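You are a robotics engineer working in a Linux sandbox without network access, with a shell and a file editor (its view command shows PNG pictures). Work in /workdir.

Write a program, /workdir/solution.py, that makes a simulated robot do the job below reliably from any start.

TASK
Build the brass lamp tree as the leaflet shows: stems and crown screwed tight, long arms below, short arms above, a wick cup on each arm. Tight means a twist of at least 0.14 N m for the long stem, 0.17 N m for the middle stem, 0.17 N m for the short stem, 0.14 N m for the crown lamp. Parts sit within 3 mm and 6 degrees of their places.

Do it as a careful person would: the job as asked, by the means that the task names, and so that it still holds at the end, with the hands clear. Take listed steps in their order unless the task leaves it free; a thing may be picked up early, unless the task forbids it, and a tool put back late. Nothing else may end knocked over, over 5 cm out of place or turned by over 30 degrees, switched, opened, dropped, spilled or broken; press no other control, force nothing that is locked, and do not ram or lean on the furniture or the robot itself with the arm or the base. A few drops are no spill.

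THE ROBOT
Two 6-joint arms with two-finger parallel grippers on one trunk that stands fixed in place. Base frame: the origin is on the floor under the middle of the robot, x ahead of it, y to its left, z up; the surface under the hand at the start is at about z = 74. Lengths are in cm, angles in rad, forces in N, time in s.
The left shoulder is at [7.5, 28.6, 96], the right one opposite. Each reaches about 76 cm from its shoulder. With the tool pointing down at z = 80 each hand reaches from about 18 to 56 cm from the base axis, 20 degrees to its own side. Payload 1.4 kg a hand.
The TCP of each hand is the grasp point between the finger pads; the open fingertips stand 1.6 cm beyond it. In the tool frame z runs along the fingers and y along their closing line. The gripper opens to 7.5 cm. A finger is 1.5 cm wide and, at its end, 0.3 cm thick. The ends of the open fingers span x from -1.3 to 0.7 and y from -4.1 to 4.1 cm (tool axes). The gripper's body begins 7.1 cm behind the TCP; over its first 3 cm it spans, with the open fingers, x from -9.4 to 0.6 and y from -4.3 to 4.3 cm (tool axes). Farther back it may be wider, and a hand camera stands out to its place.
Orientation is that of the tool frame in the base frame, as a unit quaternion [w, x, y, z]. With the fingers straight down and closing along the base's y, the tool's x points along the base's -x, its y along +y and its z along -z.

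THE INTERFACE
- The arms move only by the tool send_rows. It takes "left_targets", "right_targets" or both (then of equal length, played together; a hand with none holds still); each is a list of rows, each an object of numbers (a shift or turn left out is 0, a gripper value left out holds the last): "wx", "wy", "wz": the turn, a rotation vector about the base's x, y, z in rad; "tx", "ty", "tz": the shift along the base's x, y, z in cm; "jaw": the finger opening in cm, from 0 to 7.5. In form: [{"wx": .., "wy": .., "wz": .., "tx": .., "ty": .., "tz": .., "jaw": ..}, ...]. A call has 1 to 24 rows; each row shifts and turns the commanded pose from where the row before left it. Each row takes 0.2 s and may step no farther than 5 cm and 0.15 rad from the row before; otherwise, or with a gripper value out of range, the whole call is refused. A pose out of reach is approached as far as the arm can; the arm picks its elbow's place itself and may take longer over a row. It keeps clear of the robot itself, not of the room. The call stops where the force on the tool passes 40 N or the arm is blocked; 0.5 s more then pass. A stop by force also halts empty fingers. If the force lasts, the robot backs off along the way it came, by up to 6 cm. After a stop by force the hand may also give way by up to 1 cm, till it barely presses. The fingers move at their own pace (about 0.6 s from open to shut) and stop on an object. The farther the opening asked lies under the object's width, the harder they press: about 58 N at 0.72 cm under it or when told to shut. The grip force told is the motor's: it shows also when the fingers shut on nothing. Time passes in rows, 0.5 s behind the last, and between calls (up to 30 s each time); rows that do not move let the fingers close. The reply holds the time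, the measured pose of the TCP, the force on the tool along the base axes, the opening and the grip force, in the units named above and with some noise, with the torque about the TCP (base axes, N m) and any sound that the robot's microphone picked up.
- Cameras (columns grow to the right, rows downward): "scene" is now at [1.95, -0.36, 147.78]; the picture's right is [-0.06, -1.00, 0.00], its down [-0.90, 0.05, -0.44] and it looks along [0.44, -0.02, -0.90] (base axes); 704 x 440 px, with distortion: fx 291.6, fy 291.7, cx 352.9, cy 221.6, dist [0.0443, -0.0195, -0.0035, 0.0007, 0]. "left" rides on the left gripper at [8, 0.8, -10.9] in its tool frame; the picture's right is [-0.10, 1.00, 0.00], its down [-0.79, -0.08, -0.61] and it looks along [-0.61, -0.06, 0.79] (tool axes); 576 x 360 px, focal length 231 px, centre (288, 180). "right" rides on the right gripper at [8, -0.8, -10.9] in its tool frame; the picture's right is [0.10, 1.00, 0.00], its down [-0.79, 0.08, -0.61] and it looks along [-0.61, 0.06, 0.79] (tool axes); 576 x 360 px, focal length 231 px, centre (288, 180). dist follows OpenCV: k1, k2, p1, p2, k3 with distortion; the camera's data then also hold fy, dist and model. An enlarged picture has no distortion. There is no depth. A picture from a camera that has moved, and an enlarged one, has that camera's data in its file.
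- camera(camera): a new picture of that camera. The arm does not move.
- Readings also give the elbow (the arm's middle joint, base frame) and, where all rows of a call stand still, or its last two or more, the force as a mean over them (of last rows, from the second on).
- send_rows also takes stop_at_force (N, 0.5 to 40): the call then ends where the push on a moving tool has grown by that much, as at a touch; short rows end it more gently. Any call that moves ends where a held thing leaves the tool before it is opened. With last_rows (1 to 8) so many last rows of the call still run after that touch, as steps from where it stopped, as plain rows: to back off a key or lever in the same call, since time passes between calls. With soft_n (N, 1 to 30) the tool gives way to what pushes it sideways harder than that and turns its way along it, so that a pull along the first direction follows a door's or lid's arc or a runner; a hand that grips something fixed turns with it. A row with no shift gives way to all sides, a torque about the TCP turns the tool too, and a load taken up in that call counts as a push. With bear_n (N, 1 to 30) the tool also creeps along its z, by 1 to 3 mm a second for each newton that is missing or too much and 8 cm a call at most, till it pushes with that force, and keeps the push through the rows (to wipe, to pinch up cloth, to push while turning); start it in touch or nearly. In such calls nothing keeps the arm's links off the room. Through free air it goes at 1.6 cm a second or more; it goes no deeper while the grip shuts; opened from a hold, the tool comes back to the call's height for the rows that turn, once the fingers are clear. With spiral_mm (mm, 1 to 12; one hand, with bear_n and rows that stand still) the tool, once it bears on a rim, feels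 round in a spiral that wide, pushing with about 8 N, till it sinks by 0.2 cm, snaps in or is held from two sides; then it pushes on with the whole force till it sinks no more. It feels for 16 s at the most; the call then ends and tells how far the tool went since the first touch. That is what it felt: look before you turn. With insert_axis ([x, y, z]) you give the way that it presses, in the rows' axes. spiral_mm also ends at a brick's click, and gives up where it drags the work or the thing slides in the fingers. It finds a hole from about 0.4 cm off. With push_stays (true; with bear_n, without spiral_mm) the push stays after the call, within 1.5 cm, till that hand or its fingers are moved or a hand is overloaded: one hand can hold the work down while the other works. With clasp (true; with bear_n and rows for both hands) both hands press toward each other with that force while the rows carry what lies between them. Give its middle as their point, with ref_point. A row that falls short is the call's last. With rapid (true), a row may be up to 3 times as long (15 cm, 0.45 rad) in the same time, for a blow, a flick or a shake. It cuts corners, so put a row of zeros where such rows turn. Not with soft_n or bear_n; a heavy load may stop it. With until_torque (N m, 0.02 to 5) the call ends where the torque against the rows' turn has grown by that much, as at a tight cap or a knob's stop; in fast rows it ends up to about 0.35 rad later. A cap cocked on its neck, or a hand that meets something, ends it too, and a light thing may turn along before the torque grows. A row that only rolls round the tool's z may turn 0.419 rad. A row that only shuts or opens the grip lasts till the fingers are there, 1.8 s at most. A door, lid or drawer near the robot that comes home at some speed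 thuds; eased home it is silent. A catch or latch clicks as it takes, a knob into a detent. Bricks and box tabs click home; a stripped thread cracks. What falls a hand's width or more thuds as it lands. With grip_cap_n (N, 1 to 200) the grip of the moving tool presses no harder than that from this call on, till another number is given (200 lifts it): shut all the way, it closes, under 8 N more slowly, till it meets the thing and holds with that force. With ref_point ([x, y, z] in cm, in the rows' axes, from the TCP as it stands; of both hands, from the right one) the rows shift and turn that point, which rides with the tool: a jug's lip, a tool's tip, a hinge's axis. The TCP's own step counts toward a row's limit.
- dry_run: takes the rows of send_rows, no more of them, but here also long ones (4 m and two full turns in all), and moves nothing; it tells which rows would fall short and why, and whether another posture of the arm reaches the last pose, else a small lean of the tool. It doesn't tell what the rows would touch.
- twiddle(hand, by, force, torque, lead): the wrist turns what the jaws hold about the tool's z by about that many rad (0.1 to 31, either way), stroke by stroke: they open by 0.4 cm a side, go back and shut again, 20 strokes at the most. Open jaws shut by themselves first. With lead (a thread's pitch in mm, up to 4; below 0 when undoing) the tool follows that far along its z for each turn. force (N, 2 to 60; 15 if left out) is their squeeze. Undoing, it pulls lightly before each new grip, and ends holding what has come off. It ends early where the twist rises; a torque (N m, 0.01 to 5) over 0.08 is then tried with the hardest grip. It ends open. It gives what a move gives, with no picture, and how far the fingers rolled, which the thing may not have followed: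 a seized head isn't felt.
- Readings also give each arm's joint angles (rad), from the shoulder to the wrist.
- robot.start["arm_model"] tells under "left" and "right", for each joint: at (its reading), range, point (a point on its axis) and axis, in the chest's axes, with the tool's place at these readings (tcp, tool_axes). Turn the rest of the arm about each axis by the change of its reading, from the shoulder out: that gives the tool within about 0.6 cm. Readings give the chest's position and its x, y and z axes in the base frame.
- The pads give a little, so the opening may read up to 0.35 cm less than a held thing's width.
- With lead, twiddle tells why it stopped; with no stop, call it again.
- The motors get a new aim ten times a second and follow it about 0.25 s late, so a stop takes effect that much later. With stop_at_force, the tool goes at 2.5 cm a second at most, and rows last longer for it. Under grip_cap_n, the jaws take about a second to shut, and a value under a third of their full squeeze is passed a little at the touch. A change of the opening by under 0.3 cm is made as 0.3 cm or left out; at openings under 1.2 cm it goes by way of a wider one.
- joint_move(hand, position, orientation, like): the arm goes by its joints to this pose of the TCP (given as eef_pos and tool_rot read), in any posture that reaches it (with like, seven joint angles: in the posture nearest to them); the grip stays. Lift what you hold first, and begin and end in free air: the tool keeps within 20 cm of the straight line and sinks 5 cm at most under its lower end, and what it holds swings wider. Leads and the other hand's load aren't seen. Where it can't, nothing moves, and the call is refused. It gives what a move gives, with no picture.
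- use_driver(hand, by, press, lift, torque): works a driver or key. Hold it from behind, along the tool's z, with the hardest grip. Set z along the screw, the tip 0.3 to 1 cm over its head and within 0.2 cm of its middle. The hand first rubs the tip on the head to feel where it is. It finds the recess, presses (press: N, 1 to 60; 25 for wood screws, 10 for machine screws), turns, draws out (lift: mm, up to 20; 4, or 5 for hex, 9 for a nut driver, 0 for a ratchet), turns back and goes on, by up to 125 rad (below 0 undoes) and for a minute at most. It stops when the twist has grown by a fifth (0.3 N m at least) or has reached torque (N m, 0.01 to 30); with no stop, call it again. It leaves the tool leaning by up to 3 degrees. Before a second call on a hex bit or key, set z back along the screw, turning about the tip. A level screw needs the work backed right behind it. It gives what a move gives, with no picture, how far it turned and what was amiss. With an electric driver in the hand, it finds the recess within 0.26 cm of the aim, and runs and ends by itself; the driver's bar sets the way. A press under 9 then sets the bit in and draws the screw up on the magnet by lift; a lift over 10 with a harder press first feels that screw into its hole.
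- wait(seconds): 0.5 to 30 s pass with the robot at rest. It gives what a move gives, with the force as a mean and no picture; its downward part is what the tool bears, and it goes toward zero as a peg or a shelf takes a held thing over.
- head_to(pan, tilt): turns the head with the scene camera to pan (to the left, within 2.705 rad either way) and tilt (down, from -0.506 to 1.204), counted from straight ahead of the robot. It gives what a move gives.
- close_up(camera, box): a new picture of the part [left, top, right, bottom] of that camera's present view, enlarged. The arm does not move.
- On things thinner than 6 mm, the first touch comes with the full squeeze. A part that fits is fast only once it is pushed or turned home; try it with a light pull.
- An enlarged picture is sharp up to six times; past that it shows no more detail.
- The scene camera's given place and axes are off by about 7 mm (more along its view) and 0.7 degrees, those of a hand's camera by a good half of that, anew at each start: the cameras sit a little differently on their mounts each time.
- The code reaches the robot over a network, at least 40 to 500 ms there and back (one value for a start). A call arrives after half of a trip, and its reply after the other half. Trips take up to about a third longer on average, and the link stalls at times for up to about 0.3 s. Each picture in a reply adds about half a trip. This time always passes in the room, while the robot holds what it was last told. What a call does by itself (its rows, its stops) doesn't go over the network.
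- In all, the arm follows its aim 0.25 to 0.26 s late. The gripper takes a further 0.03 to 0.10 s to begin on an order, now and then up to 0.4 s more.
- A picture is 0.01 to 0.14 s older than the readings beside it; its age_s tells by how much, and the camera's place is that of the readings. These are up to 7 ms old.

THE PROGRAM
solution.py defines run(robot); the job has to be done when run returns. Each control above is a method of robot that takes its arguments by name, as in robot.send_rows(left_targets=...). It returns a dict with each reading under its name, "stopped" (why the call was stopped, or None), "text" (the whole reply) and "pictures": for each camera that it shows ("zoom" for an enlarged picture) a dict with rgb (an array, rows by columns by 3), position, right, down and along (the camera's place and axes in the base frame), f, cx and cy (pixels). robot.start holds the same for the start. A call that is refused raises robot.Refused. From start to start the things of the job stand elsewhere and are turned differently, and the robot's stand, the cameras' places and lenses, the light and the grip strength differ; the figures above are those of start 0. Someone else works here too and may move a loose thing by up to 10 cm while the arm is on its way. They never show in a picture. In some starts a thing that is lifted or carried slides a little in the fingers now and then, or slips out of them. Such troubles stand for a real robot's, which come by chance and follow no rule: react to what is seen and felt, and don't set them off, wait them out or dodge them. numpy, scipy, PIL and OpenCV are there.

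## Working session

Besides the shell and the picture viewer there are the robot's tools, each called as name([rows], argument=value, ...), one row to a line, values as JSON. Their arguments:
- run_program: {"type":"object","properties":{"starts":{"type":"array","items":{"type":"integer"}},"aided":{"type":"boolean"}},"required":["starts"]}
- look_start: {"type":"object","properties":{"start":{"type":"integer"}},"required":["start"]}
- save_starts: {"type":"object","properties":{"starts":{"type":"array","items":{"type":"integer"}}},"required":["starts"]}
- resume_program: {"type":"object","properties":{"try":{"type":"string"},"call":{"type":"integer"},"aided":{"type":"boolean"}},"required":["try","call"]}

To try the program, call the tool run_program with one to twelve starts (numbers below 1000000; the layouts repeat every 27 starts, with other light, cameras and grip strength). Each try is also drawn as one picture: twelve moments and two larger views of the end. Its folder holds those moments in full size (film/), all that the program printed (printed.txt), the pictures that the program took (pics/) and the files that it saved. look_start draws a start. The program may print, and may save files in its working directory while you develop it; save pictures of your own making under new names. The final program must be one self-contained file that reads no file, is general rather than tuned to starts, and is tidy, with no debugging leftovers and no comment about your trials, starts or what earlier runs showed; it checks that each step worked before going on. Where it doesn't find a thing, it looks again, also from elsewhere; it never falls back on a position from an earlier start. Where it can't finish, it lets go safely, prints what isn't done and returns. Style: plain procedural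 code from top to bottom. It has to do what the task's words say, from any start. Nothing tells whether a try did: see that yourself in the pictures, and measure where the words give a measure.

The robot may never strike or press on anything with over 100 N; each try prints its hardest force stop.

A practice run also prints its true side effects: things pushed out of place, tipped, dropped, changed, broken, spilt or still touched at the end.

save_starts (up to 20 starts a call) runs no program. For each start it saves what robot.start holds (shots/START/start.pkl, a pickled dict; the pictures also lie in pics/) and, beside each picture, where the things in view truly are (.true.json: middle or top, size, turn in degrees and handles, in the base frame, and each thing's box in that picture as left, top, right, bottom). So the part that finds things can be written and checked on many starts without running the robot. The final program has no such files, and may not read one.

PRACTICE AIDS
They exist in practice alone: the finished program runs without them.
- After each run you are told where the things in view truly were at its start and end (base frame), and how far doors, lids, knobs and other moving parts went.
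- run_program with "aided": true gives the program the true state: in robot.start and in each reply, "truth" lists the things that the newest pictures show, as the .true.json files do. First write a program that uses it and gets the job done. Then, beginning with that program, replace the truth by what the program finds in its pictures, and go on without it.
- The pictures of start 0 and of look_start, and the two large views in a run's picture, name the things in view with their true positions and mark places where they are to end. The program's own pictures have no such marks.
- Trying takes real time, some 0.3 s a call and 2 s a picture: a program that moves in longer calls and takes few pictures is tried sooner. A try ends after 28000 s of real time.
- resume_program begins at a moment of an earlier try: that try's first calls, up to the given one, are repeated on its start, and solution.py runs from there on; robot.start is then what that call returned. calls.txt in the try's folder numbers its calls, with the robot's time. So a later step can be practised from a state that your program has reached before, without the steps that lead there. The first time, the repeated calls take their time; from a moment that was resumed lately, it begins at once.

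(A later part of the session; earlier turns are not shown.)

```bash
cd /workdir && cat src/40_fit.py src/65_look.py
```

```text
# ---------------------------------------------------------------- fitting shapes to the edges in pictures
# A frame is a dict with its pose "T" in its "parent" frame (or the room) and perhaps a "shape".
# A view is a picture with its pinhole figures and the frame of its camera.

def placed(frame):
    return frame["T"] if frame.get("parent") is None else placed(frame["parent"]) @ frame["T"]


def lineage(frame):
    return [] if frame is None else [frame] + lineage(frame.get("parent"))


def middle(frame):
    return apply(placed(frame), frame["shape"]["middle"])


def make_view(picture, camera):
    return {"rgb": picture["rgb"], "f": picture["f"], "centre": np.array([picture["cx"], picture["cy"]]) - 0.5,
            "camera": camera, "levels": {}}


def project(view, points):
    """Pixels and depths of points of the room."""
    local = apply(inverse(placed(view["camera"])), points)
    depth = np.maximum(local[..., 2], 0.1)
    return view["f"] * local[..., :2] / depth[..., None] + view["centre"], depth


def in_picture(view, pixels, border=2):
    return np.all((pixels > border) & (pixels < np.array(view["rgb"].shape[1::-1]) - 1 - border), -1)


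def paint(canvas, view, frame, value, corner=(0, 0)):
    """Fills the silhouette of a frame's shape on a canvas that begins at that corner of the view."""
    relative = inverse(placed(view["camera"])) @ placed(frame)
    for solid in frame["shape"]["solids"]:
        local = apply(relative, solid["slices"])
        pixels = view["f"] * local[..., :2] / np.maximum(local[..., 2:], 0.5) + view["centre"] - corner
        for outline in np.round(pixels * 8).astype(np.int32):
            cv2.fillPoly(canvas, [cv2.convexHull(outline) if "at" in solid else outline], value, shift=3)
    for x, y, z, radius in carry_balls(relative, frame["shape"].get("balls", np.zeros((0, 4)))):
        if z > radius + 2:
            centre = view["f"] * np.array([x, y]) / z + view["centre"] - corner
            cv2.circle(canvas, centre.astype(int).tolist(), int(view["f"] * (1.2 * radius + 0.1) / z), value, -1)
    return canvas


def hidden_from(eye, points, frames, margin=0.08):
    hidden = np.zeros(len(points), bool)
    if not len(points):
        return hidden
    centre = points.mean(0)
    reach, sight = norm(points - centre).max(), unit(eye - centre)
    for frame in frames:
        offset = middle(frame) - centre
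        if norm(offset - sight * max(offset @ sight, 0)) < reach + frame["shape"]["radius"]:
            back = inverse(placed(frame))
            hidden[~hidden] = hidden_by(frame["shape"], apply(back, points[~hidden]), apply(back, eye), margin)
    return hidden


def visible_edges(view, frame, others, most=420):
    """The contour of a frame's shape, as far as the view shows it."""
    T, eye = placed(frame), placed(view["camera"])[:3, 3]
    local_eye = apply(inverse(T), eye)
    points, tangents, outward = contour(frame["shape"], local_eye)
    room = apply(T, points)
    across_sight = norm(np.cross(tangents, unit(local_eye - points))) > 0.3
    keep = np.flatnonzero(in_picture(view, project(view, room)[0]) & across_sight)
    keep = keep[::1 + len(keep) // (2 * most)]
    keep = keep[~hidden_by(frame["shape"], points[keep], local_eye, -0.025)]
    keep = keep[~hidden_from(eye, room[keep], [o for o in others if o is not frame])]
    return points[keep], tangents[keep], outward[keep]


def edge_geometry(view, frame, edges):
    """Room points, pixels and picture normals of edges, and how a shift in the room moves them."""
    T, camera = placed(frame), placed(view["camera"])
    relative = inverse(camera) @ T
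    local = apply(relative, edges[0])
    plane = np.cross(local, edges[1] @ relative[:3, :3].T)
    plane[np.sum(plane * (edges[2] @ relative[:3, :3].T), 1) < 0] *= -1
    plane /= norm(plane[:, :2])[:, None] + 1e-12
    scale = view["f"] / np.maximum(local[:, 2:], 0.1)
    return apply(T, edges[0]), scale * local[:, :2] + view["centre"], plane[:, :2], scale * plane @ camera[:3, :3].T


def against_background(view, frame, edges, pixels, normals, others):
    """Which edges have something other than brass behind them."""
    cell = 0.07 * view["f"] / project(view, middle(frame))[1]
    beyond = pixels / cell + 2 * normals
    corner = beyond.min(0) - 1
    canvas = np.zeros((beyond.max(0) - corner + 2).astype(int)[::-1], np.uint8)
    coarse = dict(view, f=view["f"] / cell, centre=view["centre"] / cell)
    for thing in [frame] + [o for o in others if o is not frame and norm(middle(o) - middle(frame)) < 12]:
        if thing.get("kind") in KIT:
            paint(canvas, coarse, thing, 1, corner)
    column, line = np.round(beyond - corner).astype(int).T
    return (norm(edges[2]) > 0) & (canvas[line, column] == 0) & (frame.get("kind") in KIT)


def colours_at(view, pixels, step):
    """Colours at pixels (rows by columns by 2), from a copy of the picture as coarse as step."""
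    level = int(np.clip(np.log2(max(step, 1)) + 0.4, 0, 4))
    levels = view["levels"]
    for k in range(level + 1):
        if k not in levels:
            levels[k] = cv2.pyrDown(levels[k - 1]) if k else cv2.GaussianBlur(view["rgb"], (0, 0), 0.6)
    where = (pixels / 2 ** level).astype(np.float32)
    return cv2.remap(levels[level], where, None, cv2.INTER_LINEAR, borderMode=cv2.BORDER_REPLICATE).astype(np.float32)


def yellowness(rgb):
    """About 0.7 on brass, 0.35 on wood and 0 on the table, the leaflet and the robot."""
    warm = (rgb[..., 0] + rgb[..., 1]) / 2
    return (warm - rgb[..., 2]) / (warm + 6)


def contrast(a, b):
    change = a - b
    grey = (change[..., 0] + change[..., 1] + change[..., 2]) / 3
    brightness = (a[..., 1] + b[..., 1]) / 2
    return np.sqrt((grey ** 2 + 1.5 * norm(change - grey[..., None]) ** 2) * 100 / (brightness + 20))


def edge_strength(inner, outer, beyond, along, is_rim):
    """0 to 1: how much colours look like the sides of an edge; a rim is yellow within, but not beyond."""
    strength = np.maximum(contrast(inner, outer) - 0.8 * along - 1.5, 0)
    fall = np.clip((yellowness(inner) - yellowness(outer)) / 0.2 + 0.4, 0, 1)
    plain = np.clip((0.55 - yellowness(beyond)) / 0.15, 0, 1)
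    return strength / (strength + 8) * np.where(is_rim, 0.2 + 0.8 * fall * plain, np.float32(0.75))


def edge_candidates(view, pixels, normals, is_rim, spread):
    """Offsets along each normal at which the picture has an edge, and those edges' strengths."""
    step = max(1.0, spread / 2.5)
    offsets = np.arange(-9, 10) * step
    line = pixels[:, None] + offsets[:, None] * normals[:, None]
    sideways = (normals[:, ::-1] * [step, -step])[:, None]
    one, two = colours_at(view, line + sideways, step), colours_at(view, line - sideways, step)
    colour = (one + two + colours_at(view, line, step)) / 3
    slope = norm(colour[:, 2:] - colour[:, :-2])
    before, here, after = slope[:, :-2], slope[:, 1:-1], slope[:, 2:]
    along = contrast(one, two)[:, 2:-2]
    strength = edge_strength(colour[:, 1:-3], colour[:, 3:-1], colour[:, 4:], along, is_rim[:, None])
    strength *= (here >= before) & (here > after)
    fine = np.clip(0.5 * (after - before) / np.maximum(2 * here - before - after, 1e-6), -0.5, 0.5)
    best = np.argsort(-strength, 1)[:, :4]
    return np.take_along_axis(offsets[2:-2] + fine * step, best, 1), np.take_along_axis(strength, best, 1)


def belief(frame, shift_sigma, turn_sigma):
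    """A frame set free for fitting, with how far it may lie from its present pose (parent's axes)."""
    return frame, frame["T"].copy(), np.diag(1 / np.r_[np.ones(3) * shift_sigma, np.ones(3) * turn_sigma] ** 2)


def fit(pairs, beliefs, others=(), spreads=(0.2, 0.1, 0.05, 0.02)):
    """Moves the freed frames until the shapes lie on the pictures' edges.

    pairs are (view, frame); spreads are the search widths in cm, pass by pass. Returns for each pair the
    share of its visible contour that met an edge and the number of its points, and the poses' covariance.
    """
    index = {id(frame): 6 * k for k, (frame, _, _) in enumerate(beliefs)}
    size = 6 * len(beliefs)
    for spread in spreads:
        terms = []
        for k, (view, frame) in enumerate(pairs):
            edges = visible_edges(view, frame, others)
            if len(edges[0]) >= 6:
                _, pixels, normals, gain = edge_geometry(view, frame, edges)
                width = max(0.8, spread * np.median(norm(gain)))
                is_rim = against_background(view, frame, edges, pixels, normals, others)
                terms.append((k, edges, pixels, width, *edge_candidates(view, pixels, normals, is_rim, width)))
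        shares, counts = np.zeros(len(pairs)), np.zeros(len(pairs))
        for narrowing in (1.0, 0.8, 0.6):
            hessian, gradient = np.zeros((size, size)), np.zeros(size)
            for frame, expected, information in beliefs:
                part = slice(index[id(frame)], index[id(frame)] + 6)
                hessian[part, part] += information
                gradient[part] += information @ difference(expected, frame["T"])
            for k, edges, first_pixels, width, offsets, strengths in terms:
                view, frame = pairs[k]
                points, pixels, normals, gain = edge_geometry(view, frame, edges)
                errors = offsets - np.sum((pixels - first_pixels) * normals, 1)[:, None]
                odds = strengths ** 2 * np.exp(-0.5 * (errors / max(width * narrowing, 0.7)) ** 2)
                total = odds.sum(1)
                trust = total / (total + 0.03)
                shares[k], counts[k] = trust.mean(), len(trust)
                error = (odds * errors).sum(1) / (total + 1e-9)
                weight = trust / max(width * 0.7, 1.0) ** 2 / max(1, len(trust) / 120)
                blocks, columns = [], []
                moving, watching = lineage(frame), lineage(view["camera"])
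                for sign, chain, shared in ((1, moving, watching), (-1, watching, moving)):
                    for link in chain:
                        if id(link) in index and not any(link is s for s in shared):
                            axes = np.eye(3) if link.get("parent") is None else placed(link["parent"])[:3, :3]
                            lever = np.cross(points - placed(link)[:3, 3], gain)
                            blocks += [sign * gain @ axes, sign * lever @ axes]
                            columns += range(index[id(link)], index[id(link)] + 6)
                if blocks:
                    J = np.hstack(blocks)
                    hessian[np.ix_(columns, columns)] += J.T @ (J * weight[:, None])
                    gradient[columns] += J.T @ (weight * error)
            step = np.linalg.solve(hessian, gradient)
            for frame, _, _ in beliefs:
                frame["T"] = nudged(frame["T"], step[index[id(frame)]:][:6])
    return shares, counts, np.linalg.inv(hessian)


def likely_shifts(view, frames, others, reach, count=2):
    """Shifts in the room, across the line of sight and within reach, that bring the frames onto edges."""
    found = [(frame, visible_edges(view, frame, others, 150)) for frame in frames]
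    found = [(frame, edges, *edge_geometry(view, frame, edges)) for frame, edges in found if len(edges[0]) >= 6]
    if not found:
        return [np.zeros(3)]
    points, pixels, normals = (np.vstack([f[k] for f in found]) for k in (2, 3, 4))
    is_rim = np.concatenate([against_background(view, *f[:2], *f[3:5], others) for f in found])
    scale = view["f"] / np.median(project(view, points)[1])
    step = max(1.0, scale * max(0.07, reach / 22))
    span = int(reach * scale / step) + 1
    corner = pixels.min(0) - (span + 2) * step
    cells = np.round((pixels - corner) / step).astype(int)
    grid = corner + step * np.dstack(np.meshgrid(*(np.arange(n + span + 3) for n in cells.max(0))))
    sector = np.round(np.arctan2(normals[:, 1], normals[:, 0]) / (np.pi / 6)).astype(int) % 12
    around = [colours_at(view, grid + step * np.array([np.cos(a), np.sin(a)]), step) for a in np.arange(12) * np.pi / 6]
    score = np.zeros((2 * span + 1, 2 * span + 1), np.float32)
    for k in np.unique(sector):
        along = contrast(around[(k + 3) % 12], around[k - 3])
        both = edge_strength(around[k - 6], around[k], around[k], along, np.array([False, True])[:, None, None])
        for (u, v), rim in zip(cells[sector == k], is_rim[sector == k]):
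            score += both[int(rim), v - span:v + span + 1, u - span:u + span + 1]
    score = cv2.GaussianBlur(score, (0, 0), 0.7)
    peaks = np.argwhere((score == cv2.dilate(score, np.ones((5, 5)))) & (score >= 0.75 * score.max()))
    peaks = sorted(peaks, key=lambda p: -score[p[0], p[1]])[:count]
    return [placed(view["camera"])[:3, :2] @ (p[::-1] - span) * step / scale for p in peaks]


# ---------------------------------------------------------------- looking
# The world holds the robot, its hands, the scene camera, the boards, the loose things and the tree.

def frames_in(world):
    hands = list(world["hands"].values())
    return world["boards"] + world["loose"] + world["tree"] + hands + [h["held"] for h in hands if h["held"]]


def pixels_in(camera, points):
    """Where points of the room lie in a camera's whole picture."""
    lens = camera["lens"]
    local = apply(inverse(placed(camera)), points)
    flat = local[..., :2] / np.maximum(local[..., 2:], 0.1)
    square = np.minimum(norm(flat)[..., None] ** 2, 2)
    k1, k2 = lens["dist"][:2] if lens.get("dist") is not None else (0, 0)
    return lens["f"] * flat * (1 + k1 * square + k2 * square ** 2) + [lens["cx"], lens["cy"]]


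def picture_size(camera):
    return np.array(camera["lens"]["rgb"].shape[1::-1])


def enlarged(world, camera, corner, size):
    corner = np.clip(corner, 0, picture_size(camera) - size)
    return world["robot"].close_up(camera=camera["name"], box=np.r_[corner, corner + size].tolist())["pictures"]["zoom"]


def view_of(world, camera, points, border=0.6):
    """An enlarged view that holds these points of the room, with a border in cm."""
    whole = picture_size(camera)
    pixels = np.clip(pixels_in(camera, points), 0, whole)
    spare = border * camera["lens"]["f"] / norm(points - placed(camera)[:3, 3]).min()
    size = whole * np.clip(np.max((np.ptp(pixels, axis=0) + 2 * spare) / whole), 1 / 6, 1)
    return make_view(enlarged(world, camera, (pixels.min(0) + pixels.max(0) - size) / 2, size), camera)


def whole_view(world, camera):
    return make_view(world["robot"].camera(camera=camera["name"])["pictures"][camera["name"]], camera)


def overview(world):
    """One fine view of the whole table from the scene camera."""
    camera = world["scene"]
    pixels = pixels_in(camera, np.array([(x, y, TABLE) for x in (17, 86) for y in (-66, 57)]))
    pixels, size = np.clip(pixels, 0, picture_size(camera)), picture_size(camera) / 4.4
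    columns, lines = (np.linspace(low, high - side, int((high - low - side) / (0.88 * side)) + 2)
                      for low, high, side in zip(pixels.min(0), pixels.max(0), size))
    return make_view(stitched([enlarged(world, camera, (u, v), size) for v in lines for u in columns]), camera)


def points_of(frame):
    return apply(placed(frame), skin(frame["shape"]))


def match(shares, counts):
    """The share of all fitted contours that met an edge."""
    return shares @ counts / max(counts.sum(), 1)


def missing_kinds(world):
    present = [frame.get("kind") for frame in frames_in(world)]
    return [kind for kind, count in KIT.items() if present.count(kind) < count]


def take_in(world, found):
    """Adds found things to the loose ones, the surest first, as far as the kit lacks them."""
    for thing in sorted(found, key=lambda t: -t["quality"]):
        if thing["kind"] in missing_kinds(world):
            world["loose"].append(thing)


def leaflet_frame(edge):
    """A slab that leans back from the leaflet's lower edge."""
    along = (edge[1] - edge[0]) * np.sign(edge[1, 1] - edge[0, 1])
    half = norm(along) / 2 + 0.5
    return {"T": shift(*edge.mean(0)) @ turn(2, np.arctan2(-along[0], along[1])),
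            "shape": make_shape([plate([(0, 0), (20, 0), (20, 30), (12, 30)], -half, half, 5)])}


def first_survey(world):
    """Finds the table, the leaflet, the boards and the parts. Returns the view that showed them."""
    view = overview(world)
    small = shrunk(view, view["f"] / 640)
    _, wood, cloth, paper = materials(small["rgb"])
    region = find_table(small, cloth, paper)[2]
    world["boards"] = find_boards(view, small, wood & region)
    take_in(world, find_parts(view, small, region, list(KIT), world["boards"], []))
    return view


def note_table(world, view):
    small = shrunk(view, view["f"] / 640)
    world["table"], edge, _ = find_table(small, *materials(small["rgb"])[2:])
    world["fixtures"] = [] if edge is None else [leaflet_frame(edge)]


def sighting(world, hand):
    """The tool's true pose as its camera sees it among the things on the table, with the pairs that show it."""
    tool = {"T": hand["T"], "shape": hand["shape"], "read": hand["q"] - hand["offset"]}
    view = whole_view(world, dict(hand["camera"], parent=tool))
    eye = placed(view["camera"])
    seen = [f for f in world["boards"] + world["loose"]
            if in_picture(view, project(view, middle(f))[0]) and norm(middle(f) - eye[:3, 3]) < 50]
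    if len(seen) < 3:
        return None
    tool["pairs"], tries = [(view, frame) for frame in seen], []
    depth = np.median([project(view, middle(frame))[1] for frame in seen])
    for roll in (0, -0.07, 0.07):
        rolled = eye @ turn(2, roll)
        tool["T"] = rolled @ inverse(hand["camera"]["T"])
        slide = likely_shifts(view, seen, [tool], 0.16 * depth, 1)[0]
        aimed = pose(swing(rolled[:3, 2] * depth + 0.7 * slide, rolled[:3, 2]) @ rolled[:3, :3], rolled[:3, 3])
        tool["T"] = aimed @ inverse(hand["camera"]["T"])
        shares, counts, covariance = fit(tool["pairs"], [belief(tool, 1, 0.05)], [tool], (0.9, 0.5, 0.3, 0.15, 0.06))
        tries.append((match(shares, counts), tool["T"], covariance))
        if tries[-1][0] > 0.66:
            break
    share, tool["T"], tool["covariance"] = max(tries, key=lambda t: t[0])
    return tool if share > 0.52 else None


def adjust_all(world, view, tools):
    """Fits the scene camera, the things and the tools' poses to all their views together."""
    things = world["boards"] + world["loose"]
    beliefs = [belief(world["scene"], 0.5, 0.01)] + [belief(tool, 1, 0.05) for tool in tools]
    for thing in things:
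        lifted = thing["kind"] in KIT and near_board(middle(thing), world["boards"], 4)
        tilt = 0.05 if lifted else 0.02 if thing["T"][2, 2] < 0.999 else 0.001
        beliefs.append(belief(thing, [2, 2, 0.3 if lifted else 0.01 + tilt], [tilt, tilt, 0.1]))
    pairs = [(view, thing) for thing in things] + [pair for tool in tools for pair in tool["pairs"]]
    fit(pairs, beliefs, things, (0.15, 0.08, 0.04))


def find_mount(world, hand):
    """Measures how a hand's camera sits, from the outlines of the open fingers."""
    camera, fingers = hand["camera"], {"T": np.eye(4), "parent": hand, "shape": finger_outlines()}
    views = [whole_view(world, camera), make_view(enlarged(world, camera, (178, 110), np.array([220, 138])), camera)]
    given, tries = belief(camera, 0.4, 0.005), []
    for slide in likely_shifts(views[1], [fingers], [], 1.0):
        for depth in (-0.6, 0, 0.6):
            camera["T"] = moved(given[1], -slide @ hand["T"][:3, :3]) @ shift(0, 0, depth)
            shares, _, _ = fit([(view, fingers) for view in views], [given], spreads=(0.2, 0.15, 0.1, 0.05, 0.03))
            tries.append((shares.mean(), camera["T"]))
    share, best = max(tries, key=lambda t: t[0])
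    camera["T"] = best if share > 0.7 else given[1]
    return share > 0.7


def refit(view, frames, free, shift_sigma, turn_sigma, others, reach=1.0):
    """Fits one free frame so that the frames lie on a view's edges, searching farther if need be."""
    pairs, given = [(view, frame) for frame in frames], belief(free, shift_sigma, turn_sigma)
    sense = -1 if any(free is link for link in lineage(view["camera"])) else 1
    axes = np.eye(3) if free.get("parent") is None else placed(free["parent"])[:3, :3]
    best = (0, given[1])
    for slide in likely_shifts(view, frames, others, reach) + [np.zeros(3)]:
        free["T"] = moved(given[1], sense * slide @ axes)
        shares, counts, _ = fit(pairs, [given], others, (0.15, 0.08, 0.04, 0.025))
        best = max(best, (match(shares, counts) * (counts.sum() > 25), free["T"]), key=lambda b: b[0])
        if best[0] > 0.68:
            break
    free["T"] = best[1] if best[0] > 0.35 else given[1]
    return best[0]


def look_at(world, hand, thing):
    """Whether the hand's camera shows a loose thing about where it is believed to be; notes just where."""
    view = view_of(world, hand["camera"], points_of(thing), 1.0)
    return refit(view, [thing], thing, (0.3, 0.3, 0.1), (0.03, 0.03, 0.1), frames_in(world)) > 0.45


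def look_at_held(world, hand):
    view = view_of(world, hand["camera"], points_of(hand["held"]), 1.0)
    return refit(view, [hand["held"]], hand["held"], *GRIP_PLAY, frames_in(world)) > 0.4


GRIP_PLAY = (0.2, 0.05, 0.2), (0.03, 0.1, 0.03)


def watch(world, hand, mouth, support):
    """Measures from all three cameras how the held thing lies to the tree, round the mouth that it is to meet."""
    held, tree, others = hand["held"], world["tree"], frames_in(world)
    points = np.vstack([points_of(held), mouth + 3 * np.eye(3), mouth - 3 * np.eye(3)])
    near = [part for part in tree if norm(middle(part) - mouth) < part["shape"]["radius"] + 5]
    own = view_of(world, hand["camera"], points)
    refit(own, near, hand, 0.2, 0.003, others, 0.6)
    share = refit(own, [held], held, *GRIP_PLAY, others, 0.6)
    views = [own]
    beliefs = [belief(hand, 0.2, 0.003), belief(held, *GRIP_PLAY), belief(support, 0.02, (0.005, 0.005, 0.02))]
    for camera in (world["scene"], world["hands"][OTHER[hand["side"]]]["camera"]):
        pixel = pixels_in(camera, mouth)
        if np.all((pixel > 10) & (pixel < picture_size(camera) - 10)):
            view = view_of(world, dict(camera, T=placed(camera), parent=None), points)
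            if refit(view, near + [held], view["camera"], 0.3, 0.002, others, 0.8) > 0.45:
                views.append(view)
                beliefs.append(belief(view["camera"], 0.3, 0.002))
    fit([(view, frame) for view in views for frame in near + [held]], beliefs, others, (0.1, 0.05, 0.025))
    hand["base"] = hand["T"] @ inverse(forward(np.eye(4), hand["q"]))
    return share > 0.35
```

```bash
cd /workdir && cat src/70_plan.py src/80_skills.py
```

```text
# ---------------------------------------------------------------- planning grasps and paths
# A grasp is the tool's pose in a thing's frame. Costs count a further pick and set-down as 1.

STAND_OFF = 4.0
TRUNK = {"T": np.eye(4), "shape": make_shape([block((-10, 9), (-12, 12), (60, 160), 20)])}
HOLDS = {"long stem": (3.2, 6.17), "middle stem": (2.85, 5.17), "short stem": (3.37,), "four-slot hub": (1.2,),
         "three-slot hub": (1.2,), "crown": (2.8,), "cup": (2.59,), "foot": (3.55,)}
HOLDS_FROM_ABOVE = {"foot": 4.7, "long stem": 6.7, "middle stem": 5.7, "short stem": 3.9, "four-slot hub": 2.0,
                    "three-slot hub": 2.0, "crown": 3.3, "cup": 3.2}
ARM_HOLDS = {"long arm": ((0.7, 0.95), (1.3, 1.15), (1.9, 1.2), (2.6, 1.0)), "short arm": ((0.6, 1.0), (1.2, 1.28), (1.7, 1.1))}
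ARM_REACH = {"long arm": 7.4, "short arm": 4.6}


def grip_widths(shape, grasps):
    """How wide the pads stand in each grasp; NaN where a small error would make them meet something else."""
    x, y, z = np.moveaxis(apply(inverse(grasps), skin(shape)).astype(np.float32), -1, 0)
    inside = np.minimum(np.minimum(0.62 - x, 1.55 - z), 0.76 * (x + 1.9 - 0.85 * z))
    firm, grazed = ([np.where(inside > margin, side * y, -9).max(1) for side in (1, -1)] for margin in (0.25, -0.15))
    sound = (np.max(np.subtract(grazed, firm), 0) < 0.06) & (abs(firm[0] - firm[1]) < 0.1) & (firm[0] > 0.2)
    return np.where(sound & (z.min(1) > -6.3), firm[0] + firm[1], np.nan)


def grasps_of(kind):
    """Many grasps of a kind, and their widths."""
    shape = SHAPES[kind]
    if "grasps" not in shape:
        def about(centres, spins):
            count = len(spins)
            lean = turn(1, RANDOM.uniform(0, 2 * np.pi, count))
            depth = shift(RANDOM.uniform(-0.15, 0.3, count), 0, -RANDOM.uniform(0.4, 1.2, count))
            return pose(at=RANDOM.choice(centres, count)) @ turn(2, spins) @ lean @ depth

        spins = RANDOM.uniform(0, 2 * np.pi, 1500)
        if kind in ARM_HOLDS:
            grasps = np.vstack([about([(x, 0, z) for x, z in ARM_HOLDS[kind]], np.pi * (spins[:700] > np.pi)),
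                                about([(ARM_REACH[kind], 0, 1.6)], np.pi * (spins > np.pi) + RANDOM.normal(np.pi / 2, 0.2, 1500))])
        else:
            grasps = about([(0, 0, z) for z in HOLDS[kind]], np.zeros(300))
        widths = grip_widths(shape, grasps)
        shape["grasps"] = grasps[widths > 0], widths[widths > 0]
    return shape["grasps"]


def grasps_from_above(kind):
    grasps = turn(2, np.arange(48) * np.pi / 24) @ shift(0, 0, HOLDS_FROM_ABOVE[kind]) @ turn(1, np.pi)
    radius, height = SHAPES[kind]["solids"][0]["outline"].T
    return grasps, np.full(48, 2 * radius[height > HOLDS_FROM_ABOVE[kind] - 1.5].max())


def grasps_for(thing):
    """The grasps of a thing as it lies: on a round one, the fingers close along a nearly level line."""
    grasps, widths = grasps_of(thing["kind"])
    if thing["kind"] in ARM_HOLDS:
        return grasps, widths
    spins = turn(2, np.arange(0, 2 * np.pi, 0.03))
    spins = spins[abs((placed(thing) @ spins)[:, 2, 1]) < 0.25]
    chosen = RANDOM.integers(len(grasps), size=2500)
    return RANDOM.choice(spins, 2500) @ grasps[chosen], widths[chosen]


def obstacles(world, hand, but=None):
    return [f for f in frames_in(world) + world["fixtures"] + [TRUNK] if not (f is hand or f is hand["held"] or f is but)]


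def gaps(balls, frames, limit):
    """For each set of balls, its least gap to the table and the frames, up to a limit."""
    centres, radii = balls[..., :3].reshape(-1, 3), 1.1 * balls[..., 3].ravel()
    bottoms = centres[:, 2] - radii
    gap = np.minimum(bottoms - TABLE, limit)
    for frame in frames:
        T, box = placed(frame), frame["shape"]["box"]
        centre, half = apply(T, box.mean(0)), abs(T[:3, :3]) @ (box[1] - box[0]) / 2 + limit
        i = np.flatnonzero(bottoms < centre[2] + half[2])
        for axis in (1, 0):
            i = i[abs(centres[i, axis] - centre[axis]) < half[axis] + radii[i]]
        if len(i):
            gap[i] = np.minimum(gap[i], shape_distance(frame["shape"], apply(inverse(T), centres[i])) - radii[i])
    return gap.reshape(balls.shape[:-1]).min(-1)


def body_balls(hand, q, jaw):
    return np.concatenate([carry_balls(forward(hand["base"], q), gripper_balls(jaw)), arm_balls(hand["base"], q)], -2)


def stations(T):
    """The poses that the tool passes on its way to and from T."""
    return [T, T @ shift(0, 0, -1.5), T @ shift(0, 0, -STAND_OFF), moved(T, 1.5 * UP), moved(T, 3.5 * UP)]


def reach_costs(hand, T):
    """How awkward each tool pose is for the arm; infinite if it can't work there."""
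    q = joints_for(hand["base"], T)
    room = joint_room(hand, q)
    i = np.flatnonzero(room > 0.04)
    for passed in stations(T[i])[2::2]:
        room[i] = np.minimum(room[i], joint_room(hand, joints_for(hand["base"], passed)))
    cost = 2 * np.maximum(0.2 - room, 0) + 0.15 * np.maximum(1.3 - q[:, 2], 0) + 0.15 * (1 + T[:, 2, 2])
    return np.where(room > 0.04, cost, np.inf)


def work_costs(hand, T, widths, frames, costs=0.0):
    """Adds to costs what it takes to grip or let go at each tool pose; only the likelier ones are worked out."""
    costs = costs + reach_costs(hand, T)
    order = np.argsort(costs + RANDOM.uniform(0, 0.15, len(T)))[:min(np.isfinite(costs).sum(), 1500)]
    result = np.full(len(T), np.inf)
    for first in range(0, len(order), 150):
        i = order[first:first + 150]
        gap = np.full(len(i), 1.0)
        for k in range(5):
            q = joints_for(hand["base"], stations(T[i])[k])
            gap = np.minimum(gap, gaps(body_balls(hand, q, opening_for(widths[i])), frames, 1.0))
            i, gap = i[gap > 0.12], gap[gap > 0.12]
            if not len(i):
                break
        result[i] = costs[i] + 0.08 / gap - 0.08
        if np.isfinite(result).sum() >= 60:
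            break
    return result


def opening_for(width):
    return np.minimum(width + 1.6, WIDE_OPEN)


def plan_carry(world, hand, thing, grasps, widths, goals, goal_costs):
    """The cheapest way for a hand to take a thing to one of the goals."""
    frames = obstacles(world, hand, thing)
    taking = work_costs(hand, placed(thing) @ grasps, widths, frames)
    able = np.flatnonzero(np.isfinite(taking))
    if not len(able) or not len(goals):
        return {"cost": np.inf}
    g, k = np.divmod(RANDOM.permutation(len(able) * len(goals))[:12000], len(goals))
    g = able[g]
    costs = work_costs(hand, goals[k] @ grasps[g], widths[g], frames, taking[g] + goal_costs[k])
    best = np.argmin(costs)
    return {"cost": costs[best], "hand": hand, "grasp": grasps[g[best]], "width": widths[g[best]], "goal": goals[k[best]]}


def plan_path(world, hand, goal, jaw):
    """A short path of the joints to a goal that keeps clear of everything, or None."""
    frames, start = obstacles(world, hand), hand["q"]
    load = np.zeros((0, 4))
    if hand["held"]:
        points = apply(hand["held"]["T"], skin(hand["held"]["shape"]))
        load = np.insert(points[::len(points) // 40 + 1], 3, 0.1, 1)

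    def gaps_at(q):
        return gaps(np.concatenate([body_balls(hand, q, jaw), carry_balls(forward(hand["base"], q), load)], 1), frames, 2.5)

    def is_clear(a, b):
        q = np.linspace(a, b, int(abs(b - a).max() / 0.04) + 3)
        from_ends = norm(forward(hand["base"], q)[:, None, :3, 3] - forward(hand["base"], ends)[:, :3, 3])
        return np.all(gaps_at(q) >= np.minimum((0.8 * end_gaps - 0.1 + 0.2 * from_ends).min(1), 2.2))

    ends = np.array([start, goal])
    end_gaps = gaps_at(ends)
    T = forward(hand["base"], ends)
    backed = [joints_for(hand["base"], moved(T @ shift(0, 0, -back), up * UP)) for back, up in ((0, 4), (5, 0), (0, 10), (9, 4))]
    raised = [ends - [0, up, -inward, 0, 0, 0] for up, inward in ((0.12, 0), (0.3, 0), (0.5, 0.2), (0.7, 0.1))]
    mixed = start + np.clip(RANDOM.uniform(0, 1, (70, 1)) + RANDOM.normal(0, 0.25, (70, 6)), 0, 1) * (goal - start)
    mixed += RANDOM.normal(0, 0.12, (70, 6)) - RANDOM.uniform(0, 0.9, (70, 1)) ** 2 * [0, 1, -0.3, 0, 0, 0]
    nodes = np.vstack([*backed, *raised, mixed])
    nodes = nodes[joint_room(hand, nodes) > 0.02]
    nodes = np.vstack([ends, nodes[gaps_at(nodes) > min(end_gaps.min() + 0.3, 2.2)]])
    lengths = cdist(nodes * [2, 2, 1.5, 1, 1, 0.7], nodes * [2, 2, 1.5, 1, 1, 0.7]) + 0.25
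    checked = set()
    for _ in range(300):
        before, route = dijkstra(lengths, indices=0, return_predecessors=True)[1], [1]
        if before[1] < 0:
            return None
        while route[0]:
            route.insert(0, before[route[0]])
        for a, b in zip(route, route[1:]):
            if (a, b) not in checked and not is_clear(nodes[a], nodes[b]):
                lengths[a, b] = lengths[b, a] = 0
                break
            checked.add((a, b))
        else:
            return list(nodes[route[1:]])
    return None


# ---------------------------------------------------------------- handling things
# A step that fails raises RuntimeError; the caller looks again and plans anew.

def check(worked, trouble):
    if not worked:
        raise RuntimeError(trouble)


def travel(world, hand, q, jaw=None):
    """Takes an arm to these joint angles round everything in its way."""
    if abs(q - hand["q"]).max() > 0.03 or jaw is not None:
        path = plan_path(world, hand, q, max(hand["jaw"], jaw or 0))
        check(path, "no free way for the " + hand["side"] + " arm")
        check(not follow(hand, path, jaw), "the " + hand["side"] + " arm was stopped")


def travel_to(world, hand, T, jaw=None):
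    travel(world, hand, joints_for(hand["base"], T), jaw)


def glide(hand, T, **options):
    return follow(hand, straight(hand, T), pace=0.25, **options)


def calibrate(world, view):
    """Lets each hand's camera look at the table from several sides, to learn the errors of the arms and cameras."""
    things = np.array([middle(thing) for thing in world["boards"] + world["loose"]])
    sightings = {side: [] for side in SIDE}
    for side, hand in world["hands"].items():
        for roll, out, across, height in ((0, 36, 20, 96), (1.2, 42, 26, 88), (0, 48, 2, 88), (-1.2, 34, 8, 90), (0, 30, 34, 88),
                                          (0.6, 38, 12, 92), (-0.6, 40, 20, 90), (0, 34, 0, 94)):
            at = np.array([out, across * SIDE[side], height])
            target = things[np.argsort(norm(things - at - [8, 0, 0]))[:5]].mean(0)
            T = shift(*at) @ turn(2, roll * SIDE[side]) @ turn(1, np.pi)
            lean = rotvec(swing((T @ hand["camera"]["T"])[:3, 2], target - (T @ hand["camera"]["T"])[:3, 3]))
            q = joints_for(hand["base"], nudged(T, np.r_[0, 0, 0, 0.5 * lean - [0, 0.01 * (out - 25), 0]]))
            if len(sightings[side]) < 5 and joint_room(hand, q) > 0.03:
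                travel(world, hand, q)
                sightings[side] += filter(None, [sighting(world, hand)])
                learn_errors(hand, [(t["read"], t["T"], t["covariance"]) for t in sightings[side]])
        travel(world, hand, PARKED[side])
        check(len(sightings[side]) >= 2, "the " + side + " camera does not see the parts")
    adjust_all(world, view, sightings["left"] + sightings["right"])
    for side, hand in world["hands"].items():
        learn_errors(hand, [(t["read"], t["T"], t["covariance"]) for t in sightings[side]])


def make_world(robot):
    """Parks the arms, and gets to know the table and the robot's own errors."""
    world = {"robot": robot, "hands": {side: make_hand(robot, side) for side in SIDE},
             "boards": [], "loose": [], "tree": [], "fixtures": []}
    for side, hand in world["hands"].items():
        follow(hand, [PARKED[side]], WIDE_OPEN)
        find_mount(world, hand)
    robot.head_to(pan=0, tilt=1.0)
    lens = robot.camera(camera="scene")["pictures"]["scene"]
    axes = Rotation.from_matrix(np.c_[lens["right"], lens["down"], lens["along"]]).as_matrix()
    world["scene"] = {"T": pose(axes, lens["position"]), "name": "scene", "lens": lens}
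    view = first_survey(world)
    note_table(world, view)
    calibrate(world, view)
    note_table(world, view)
    return world


def without(frames, frame):
    return [f for f in frames if f is not frame]


def reparent(frame, parent):
    frame.update(T=placed(frame) if parent is None else inverse(placed(parent)) @ placed(frame), parent=parent)


def pick(world, thing, plan):
    """Grips a loose thing as planned and lifts it."""
    hand, grasp = plan["hand"], plan["grasp"]
    reset_base(hand)
    travel_to(world, hand, thing["T"] @ grasp @ shift(0, 0, -STAND_OFF), opening_for(plan["width"]))
    check(look_at(world, hand, thing), "the " + thing["kind"] + " is not where it was")
    home_in(hand, thing["T"] @ grasp @ shift(0, 0, -2.5), within=(0.25, 0.25, 1), turned_within=0.03)
    glide(hand, thing["T"] @ grasp @ shift(0, 0, -0.3))
    check(look_at(world, hand, thing), "the " + thing["kind"] + " is not between the fingers")
    home_in(hand, thing["T"] @ grasp, within=(0.1, 0.15, 0.12), turned_within=0.015)
    relax(hand)
    relax(hand, 0)
    world["loose"] = without(world["loose"], thing)
    reparent(thing, hand)
    hand["held"] = thing
    check(abs(hand["jaw"] + 0.15 - plan["width"]) < 0.25, "the fingers missed the " + thing["kind"])
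    glide(hand, moved(hand["T"], 3.5 * UP))
    check(look_at_held(world, hand), "the " + thing["kind"] + " slipped")


def let_go(world, hand, parent=None):
    """Opens the fingers and draws them back; the thing then belongs to the parent, or lies loose."""
    thing, hand["held"] = hand["held"], None
    relax(hand)
    reparent(thing, parent)
    world["loose" if parent is None else "tree"].append(thing)
    relax(hand, opening_for(hand["jaw"] + 0.15))
    glide(hand, hand["T"] @ shift(0, 0, -STAND_OFF))


def set_down(world, hand, goal):
    """Stands the held thing on the table in that pose."""
    thing = hand["held"]
    travel_to(world, hand, moved(goal, 2.5 * UP) @ inverse(thing["T"]))
    check(look_at_held(world, hand), "the " + thing["kind"] + " slipped")
    T = goal @ inverse(thing["T"])
    glide(hand, moved(T, 0.7 * UP))
    home_in(hand, moved(T, 0.5 * UP), within=(0.5, 0.5, 0.25))
    glide(hand, moved(hand["T"], (T[2, 3] - hand["T"][2, 3] - 0.4) * UP), free=False, carrying=False)
    let_go(world, hand)
    thing["T"] = moved(thing["T"], (TABLE - points_of(thing)[:, 2].min()) * UP)
    check(look_at(world, hand, thing), "the " + thing["kind"] + " did not stay as it was set down")


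def resting(kind, rest, spots, yaws):
    """Poses in which a kind rests on the table with its middle over those spots."""
    roll, pitch = np.radians(rest)
    R = turn(1, pitch) @ turn(0, roll)
    offset = np.r_[apply(R, SHAPES[kind]["middle"])[:2], apply(R, skin(SHAPES[kind]))[:, 2].min()]
    return shift(spots[..., 0], spots[..., 1], TABLE) @ turn(2, yaws) @ moved(R, -offset)


def free_spots(world, thing, room):
    """Points of the table, at random, that have so much room round them."""
    spots = np.c_[RANDOM.uniform((20, -55), (60, 55), (1200, 2)), np.full(1200, TABLE + 1)]
    edge = np.array([cv2.pointPolygonTest(world["table"], spot[:2].tolist(), True) for spot in spots])
    frames = without(world["boards"] + world["loose"] + world["tree"] + world["fixtures"], thing)
    gap = np.min([shape_distance(f["shape"], apply(inverse(placed(f)), spots)) for f in frames], 0)
    return spots[(gap > room) & (edge > room)]


def plan_move(world, thing, ready):
    """The best set-down of a thing on its way to where the builder can take it by one of the ready grasps."""
    builder, kind = world["builder"], thing["kind"]
    spots = free_spots(world, thing, thing["shape"]["radius"] + 1.5)
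    spots = spots[norm(spots[:, :2] - world["site"]) > 15][:150]
    goals = np.vstack([resting(kind, rest, spots, RANDOM.uniform(0, 2 * np.pi, len(spots))) for rest in RESTS[kind]])
    to_builder = (builder["base"] - goals)[:, :3, 3] * [1, 1, 0]
    lying = goals[:, 2, 2] < 0.9
    costs = 1 + 0.02 * abs(norm(to_builder) - 36) + lying * (0.2 + 0.3 * angle_between(goals[:, :3, 2], to_builder) ** 2)
    taken = (goals[~lying, None] @ RANDOM.choice(ready, 12)).reshape(-1, 4, 4)
    costs[~lying] = np.minimum(costs[~lying], np.sort(reach_costs(builder, taken).reshape(-1, 12), 1)[:, 2])
    grasps = grasps_from_above(kind) if kind == "foot" else grasps_for(thing)
    return min((plan_carry(world, hand, thing, *grasps, goals, costs) for hand in world["hands"].values()),
               key=lambda plan: plan["cost"])


def fetch(world, thing, grasps, widths, goals):
    """Gets a thing into the builder's hand by a grasp that suits one of the goals, setting it down on the way if need be."""
    builder = world["builder"]
    g, k = np.divmod(RANDOM.permutation(len(grasps) * len(goals))[:2000], len(goals))
    ready = grasps[g[np.isfinite(work_costs(builder, goals[k] @ grasps[g], widths[g], obstacles(world, builder, thing)))]]
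    check(len(ready), "no grasp suits the place of the " + thing["kind"])
    for _ in range(4):
        plan = plan_carry(world, builder, thing, grasps, widths, goals, np.zeros(len(goals)))
        move = plan_move(world, thing, ready) if plan["cost"] > 0.8 else plan
        check(min(plan["cost"], move["cost"]) < np.inf, "no grasp reaches the " + thing["kind"])
        if plan["cost"] < move["cost"] + 0.5:
            pick(world, thing, plan)
            return plan["goal"]
        pick(world, thing, move)
        set_down(world, move["hand"], move["goal"])
    check(False, "the " + thing["kind"] + " does not come to hand")


def insert(world, hand, support, seat, rise, tip=(0, 0, 0)):
    """Lowers the held thing to its seat on the support; its tip meets the mouth while it is still rise above."""
    thing = hand["held"]

    def tool_at(height):
        return placed(support) @ seat @ shift(0, 0, height) @ inverse(thing["T"])

    def height_now():
        return apply(inverse(placed(support) @ seat) @ placed(thing), tip)[2] - tip[2]

    def by_shoulder(q, up):
        return q + [0, up / jacobian_at(hand["base"], q, apply(thing["T"], tip))[2, 1], 0, 0, 0, 0]

    def hover():
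        goal = forward(hand["base"], by_shoulder(joints_for(hand["base"], tool_at(rise)), 0.4))
        return goal, apply(thing["T"], tip)

    mouth = apply(placed(support) @ seat @ shift(0, 0, rise), tip)
    travel_to(world, hand, tool_at(rise + 1.5))
    for _ in range(4):
        check(watch(world, hand, mouth, support), "the " + thing["kind"] + " slipped")
        before = hand["q"]
        home_in(hand, *hover(), within=(0.04, 0.04, 0.15))
        if abs(hand["q"] - before).max() < 0.006:
            break
    follow(hand, [by_shoulder(hand["q"], rise - height_now() - 0.7)], pace=0.06, free=False)
    return height_now()
```

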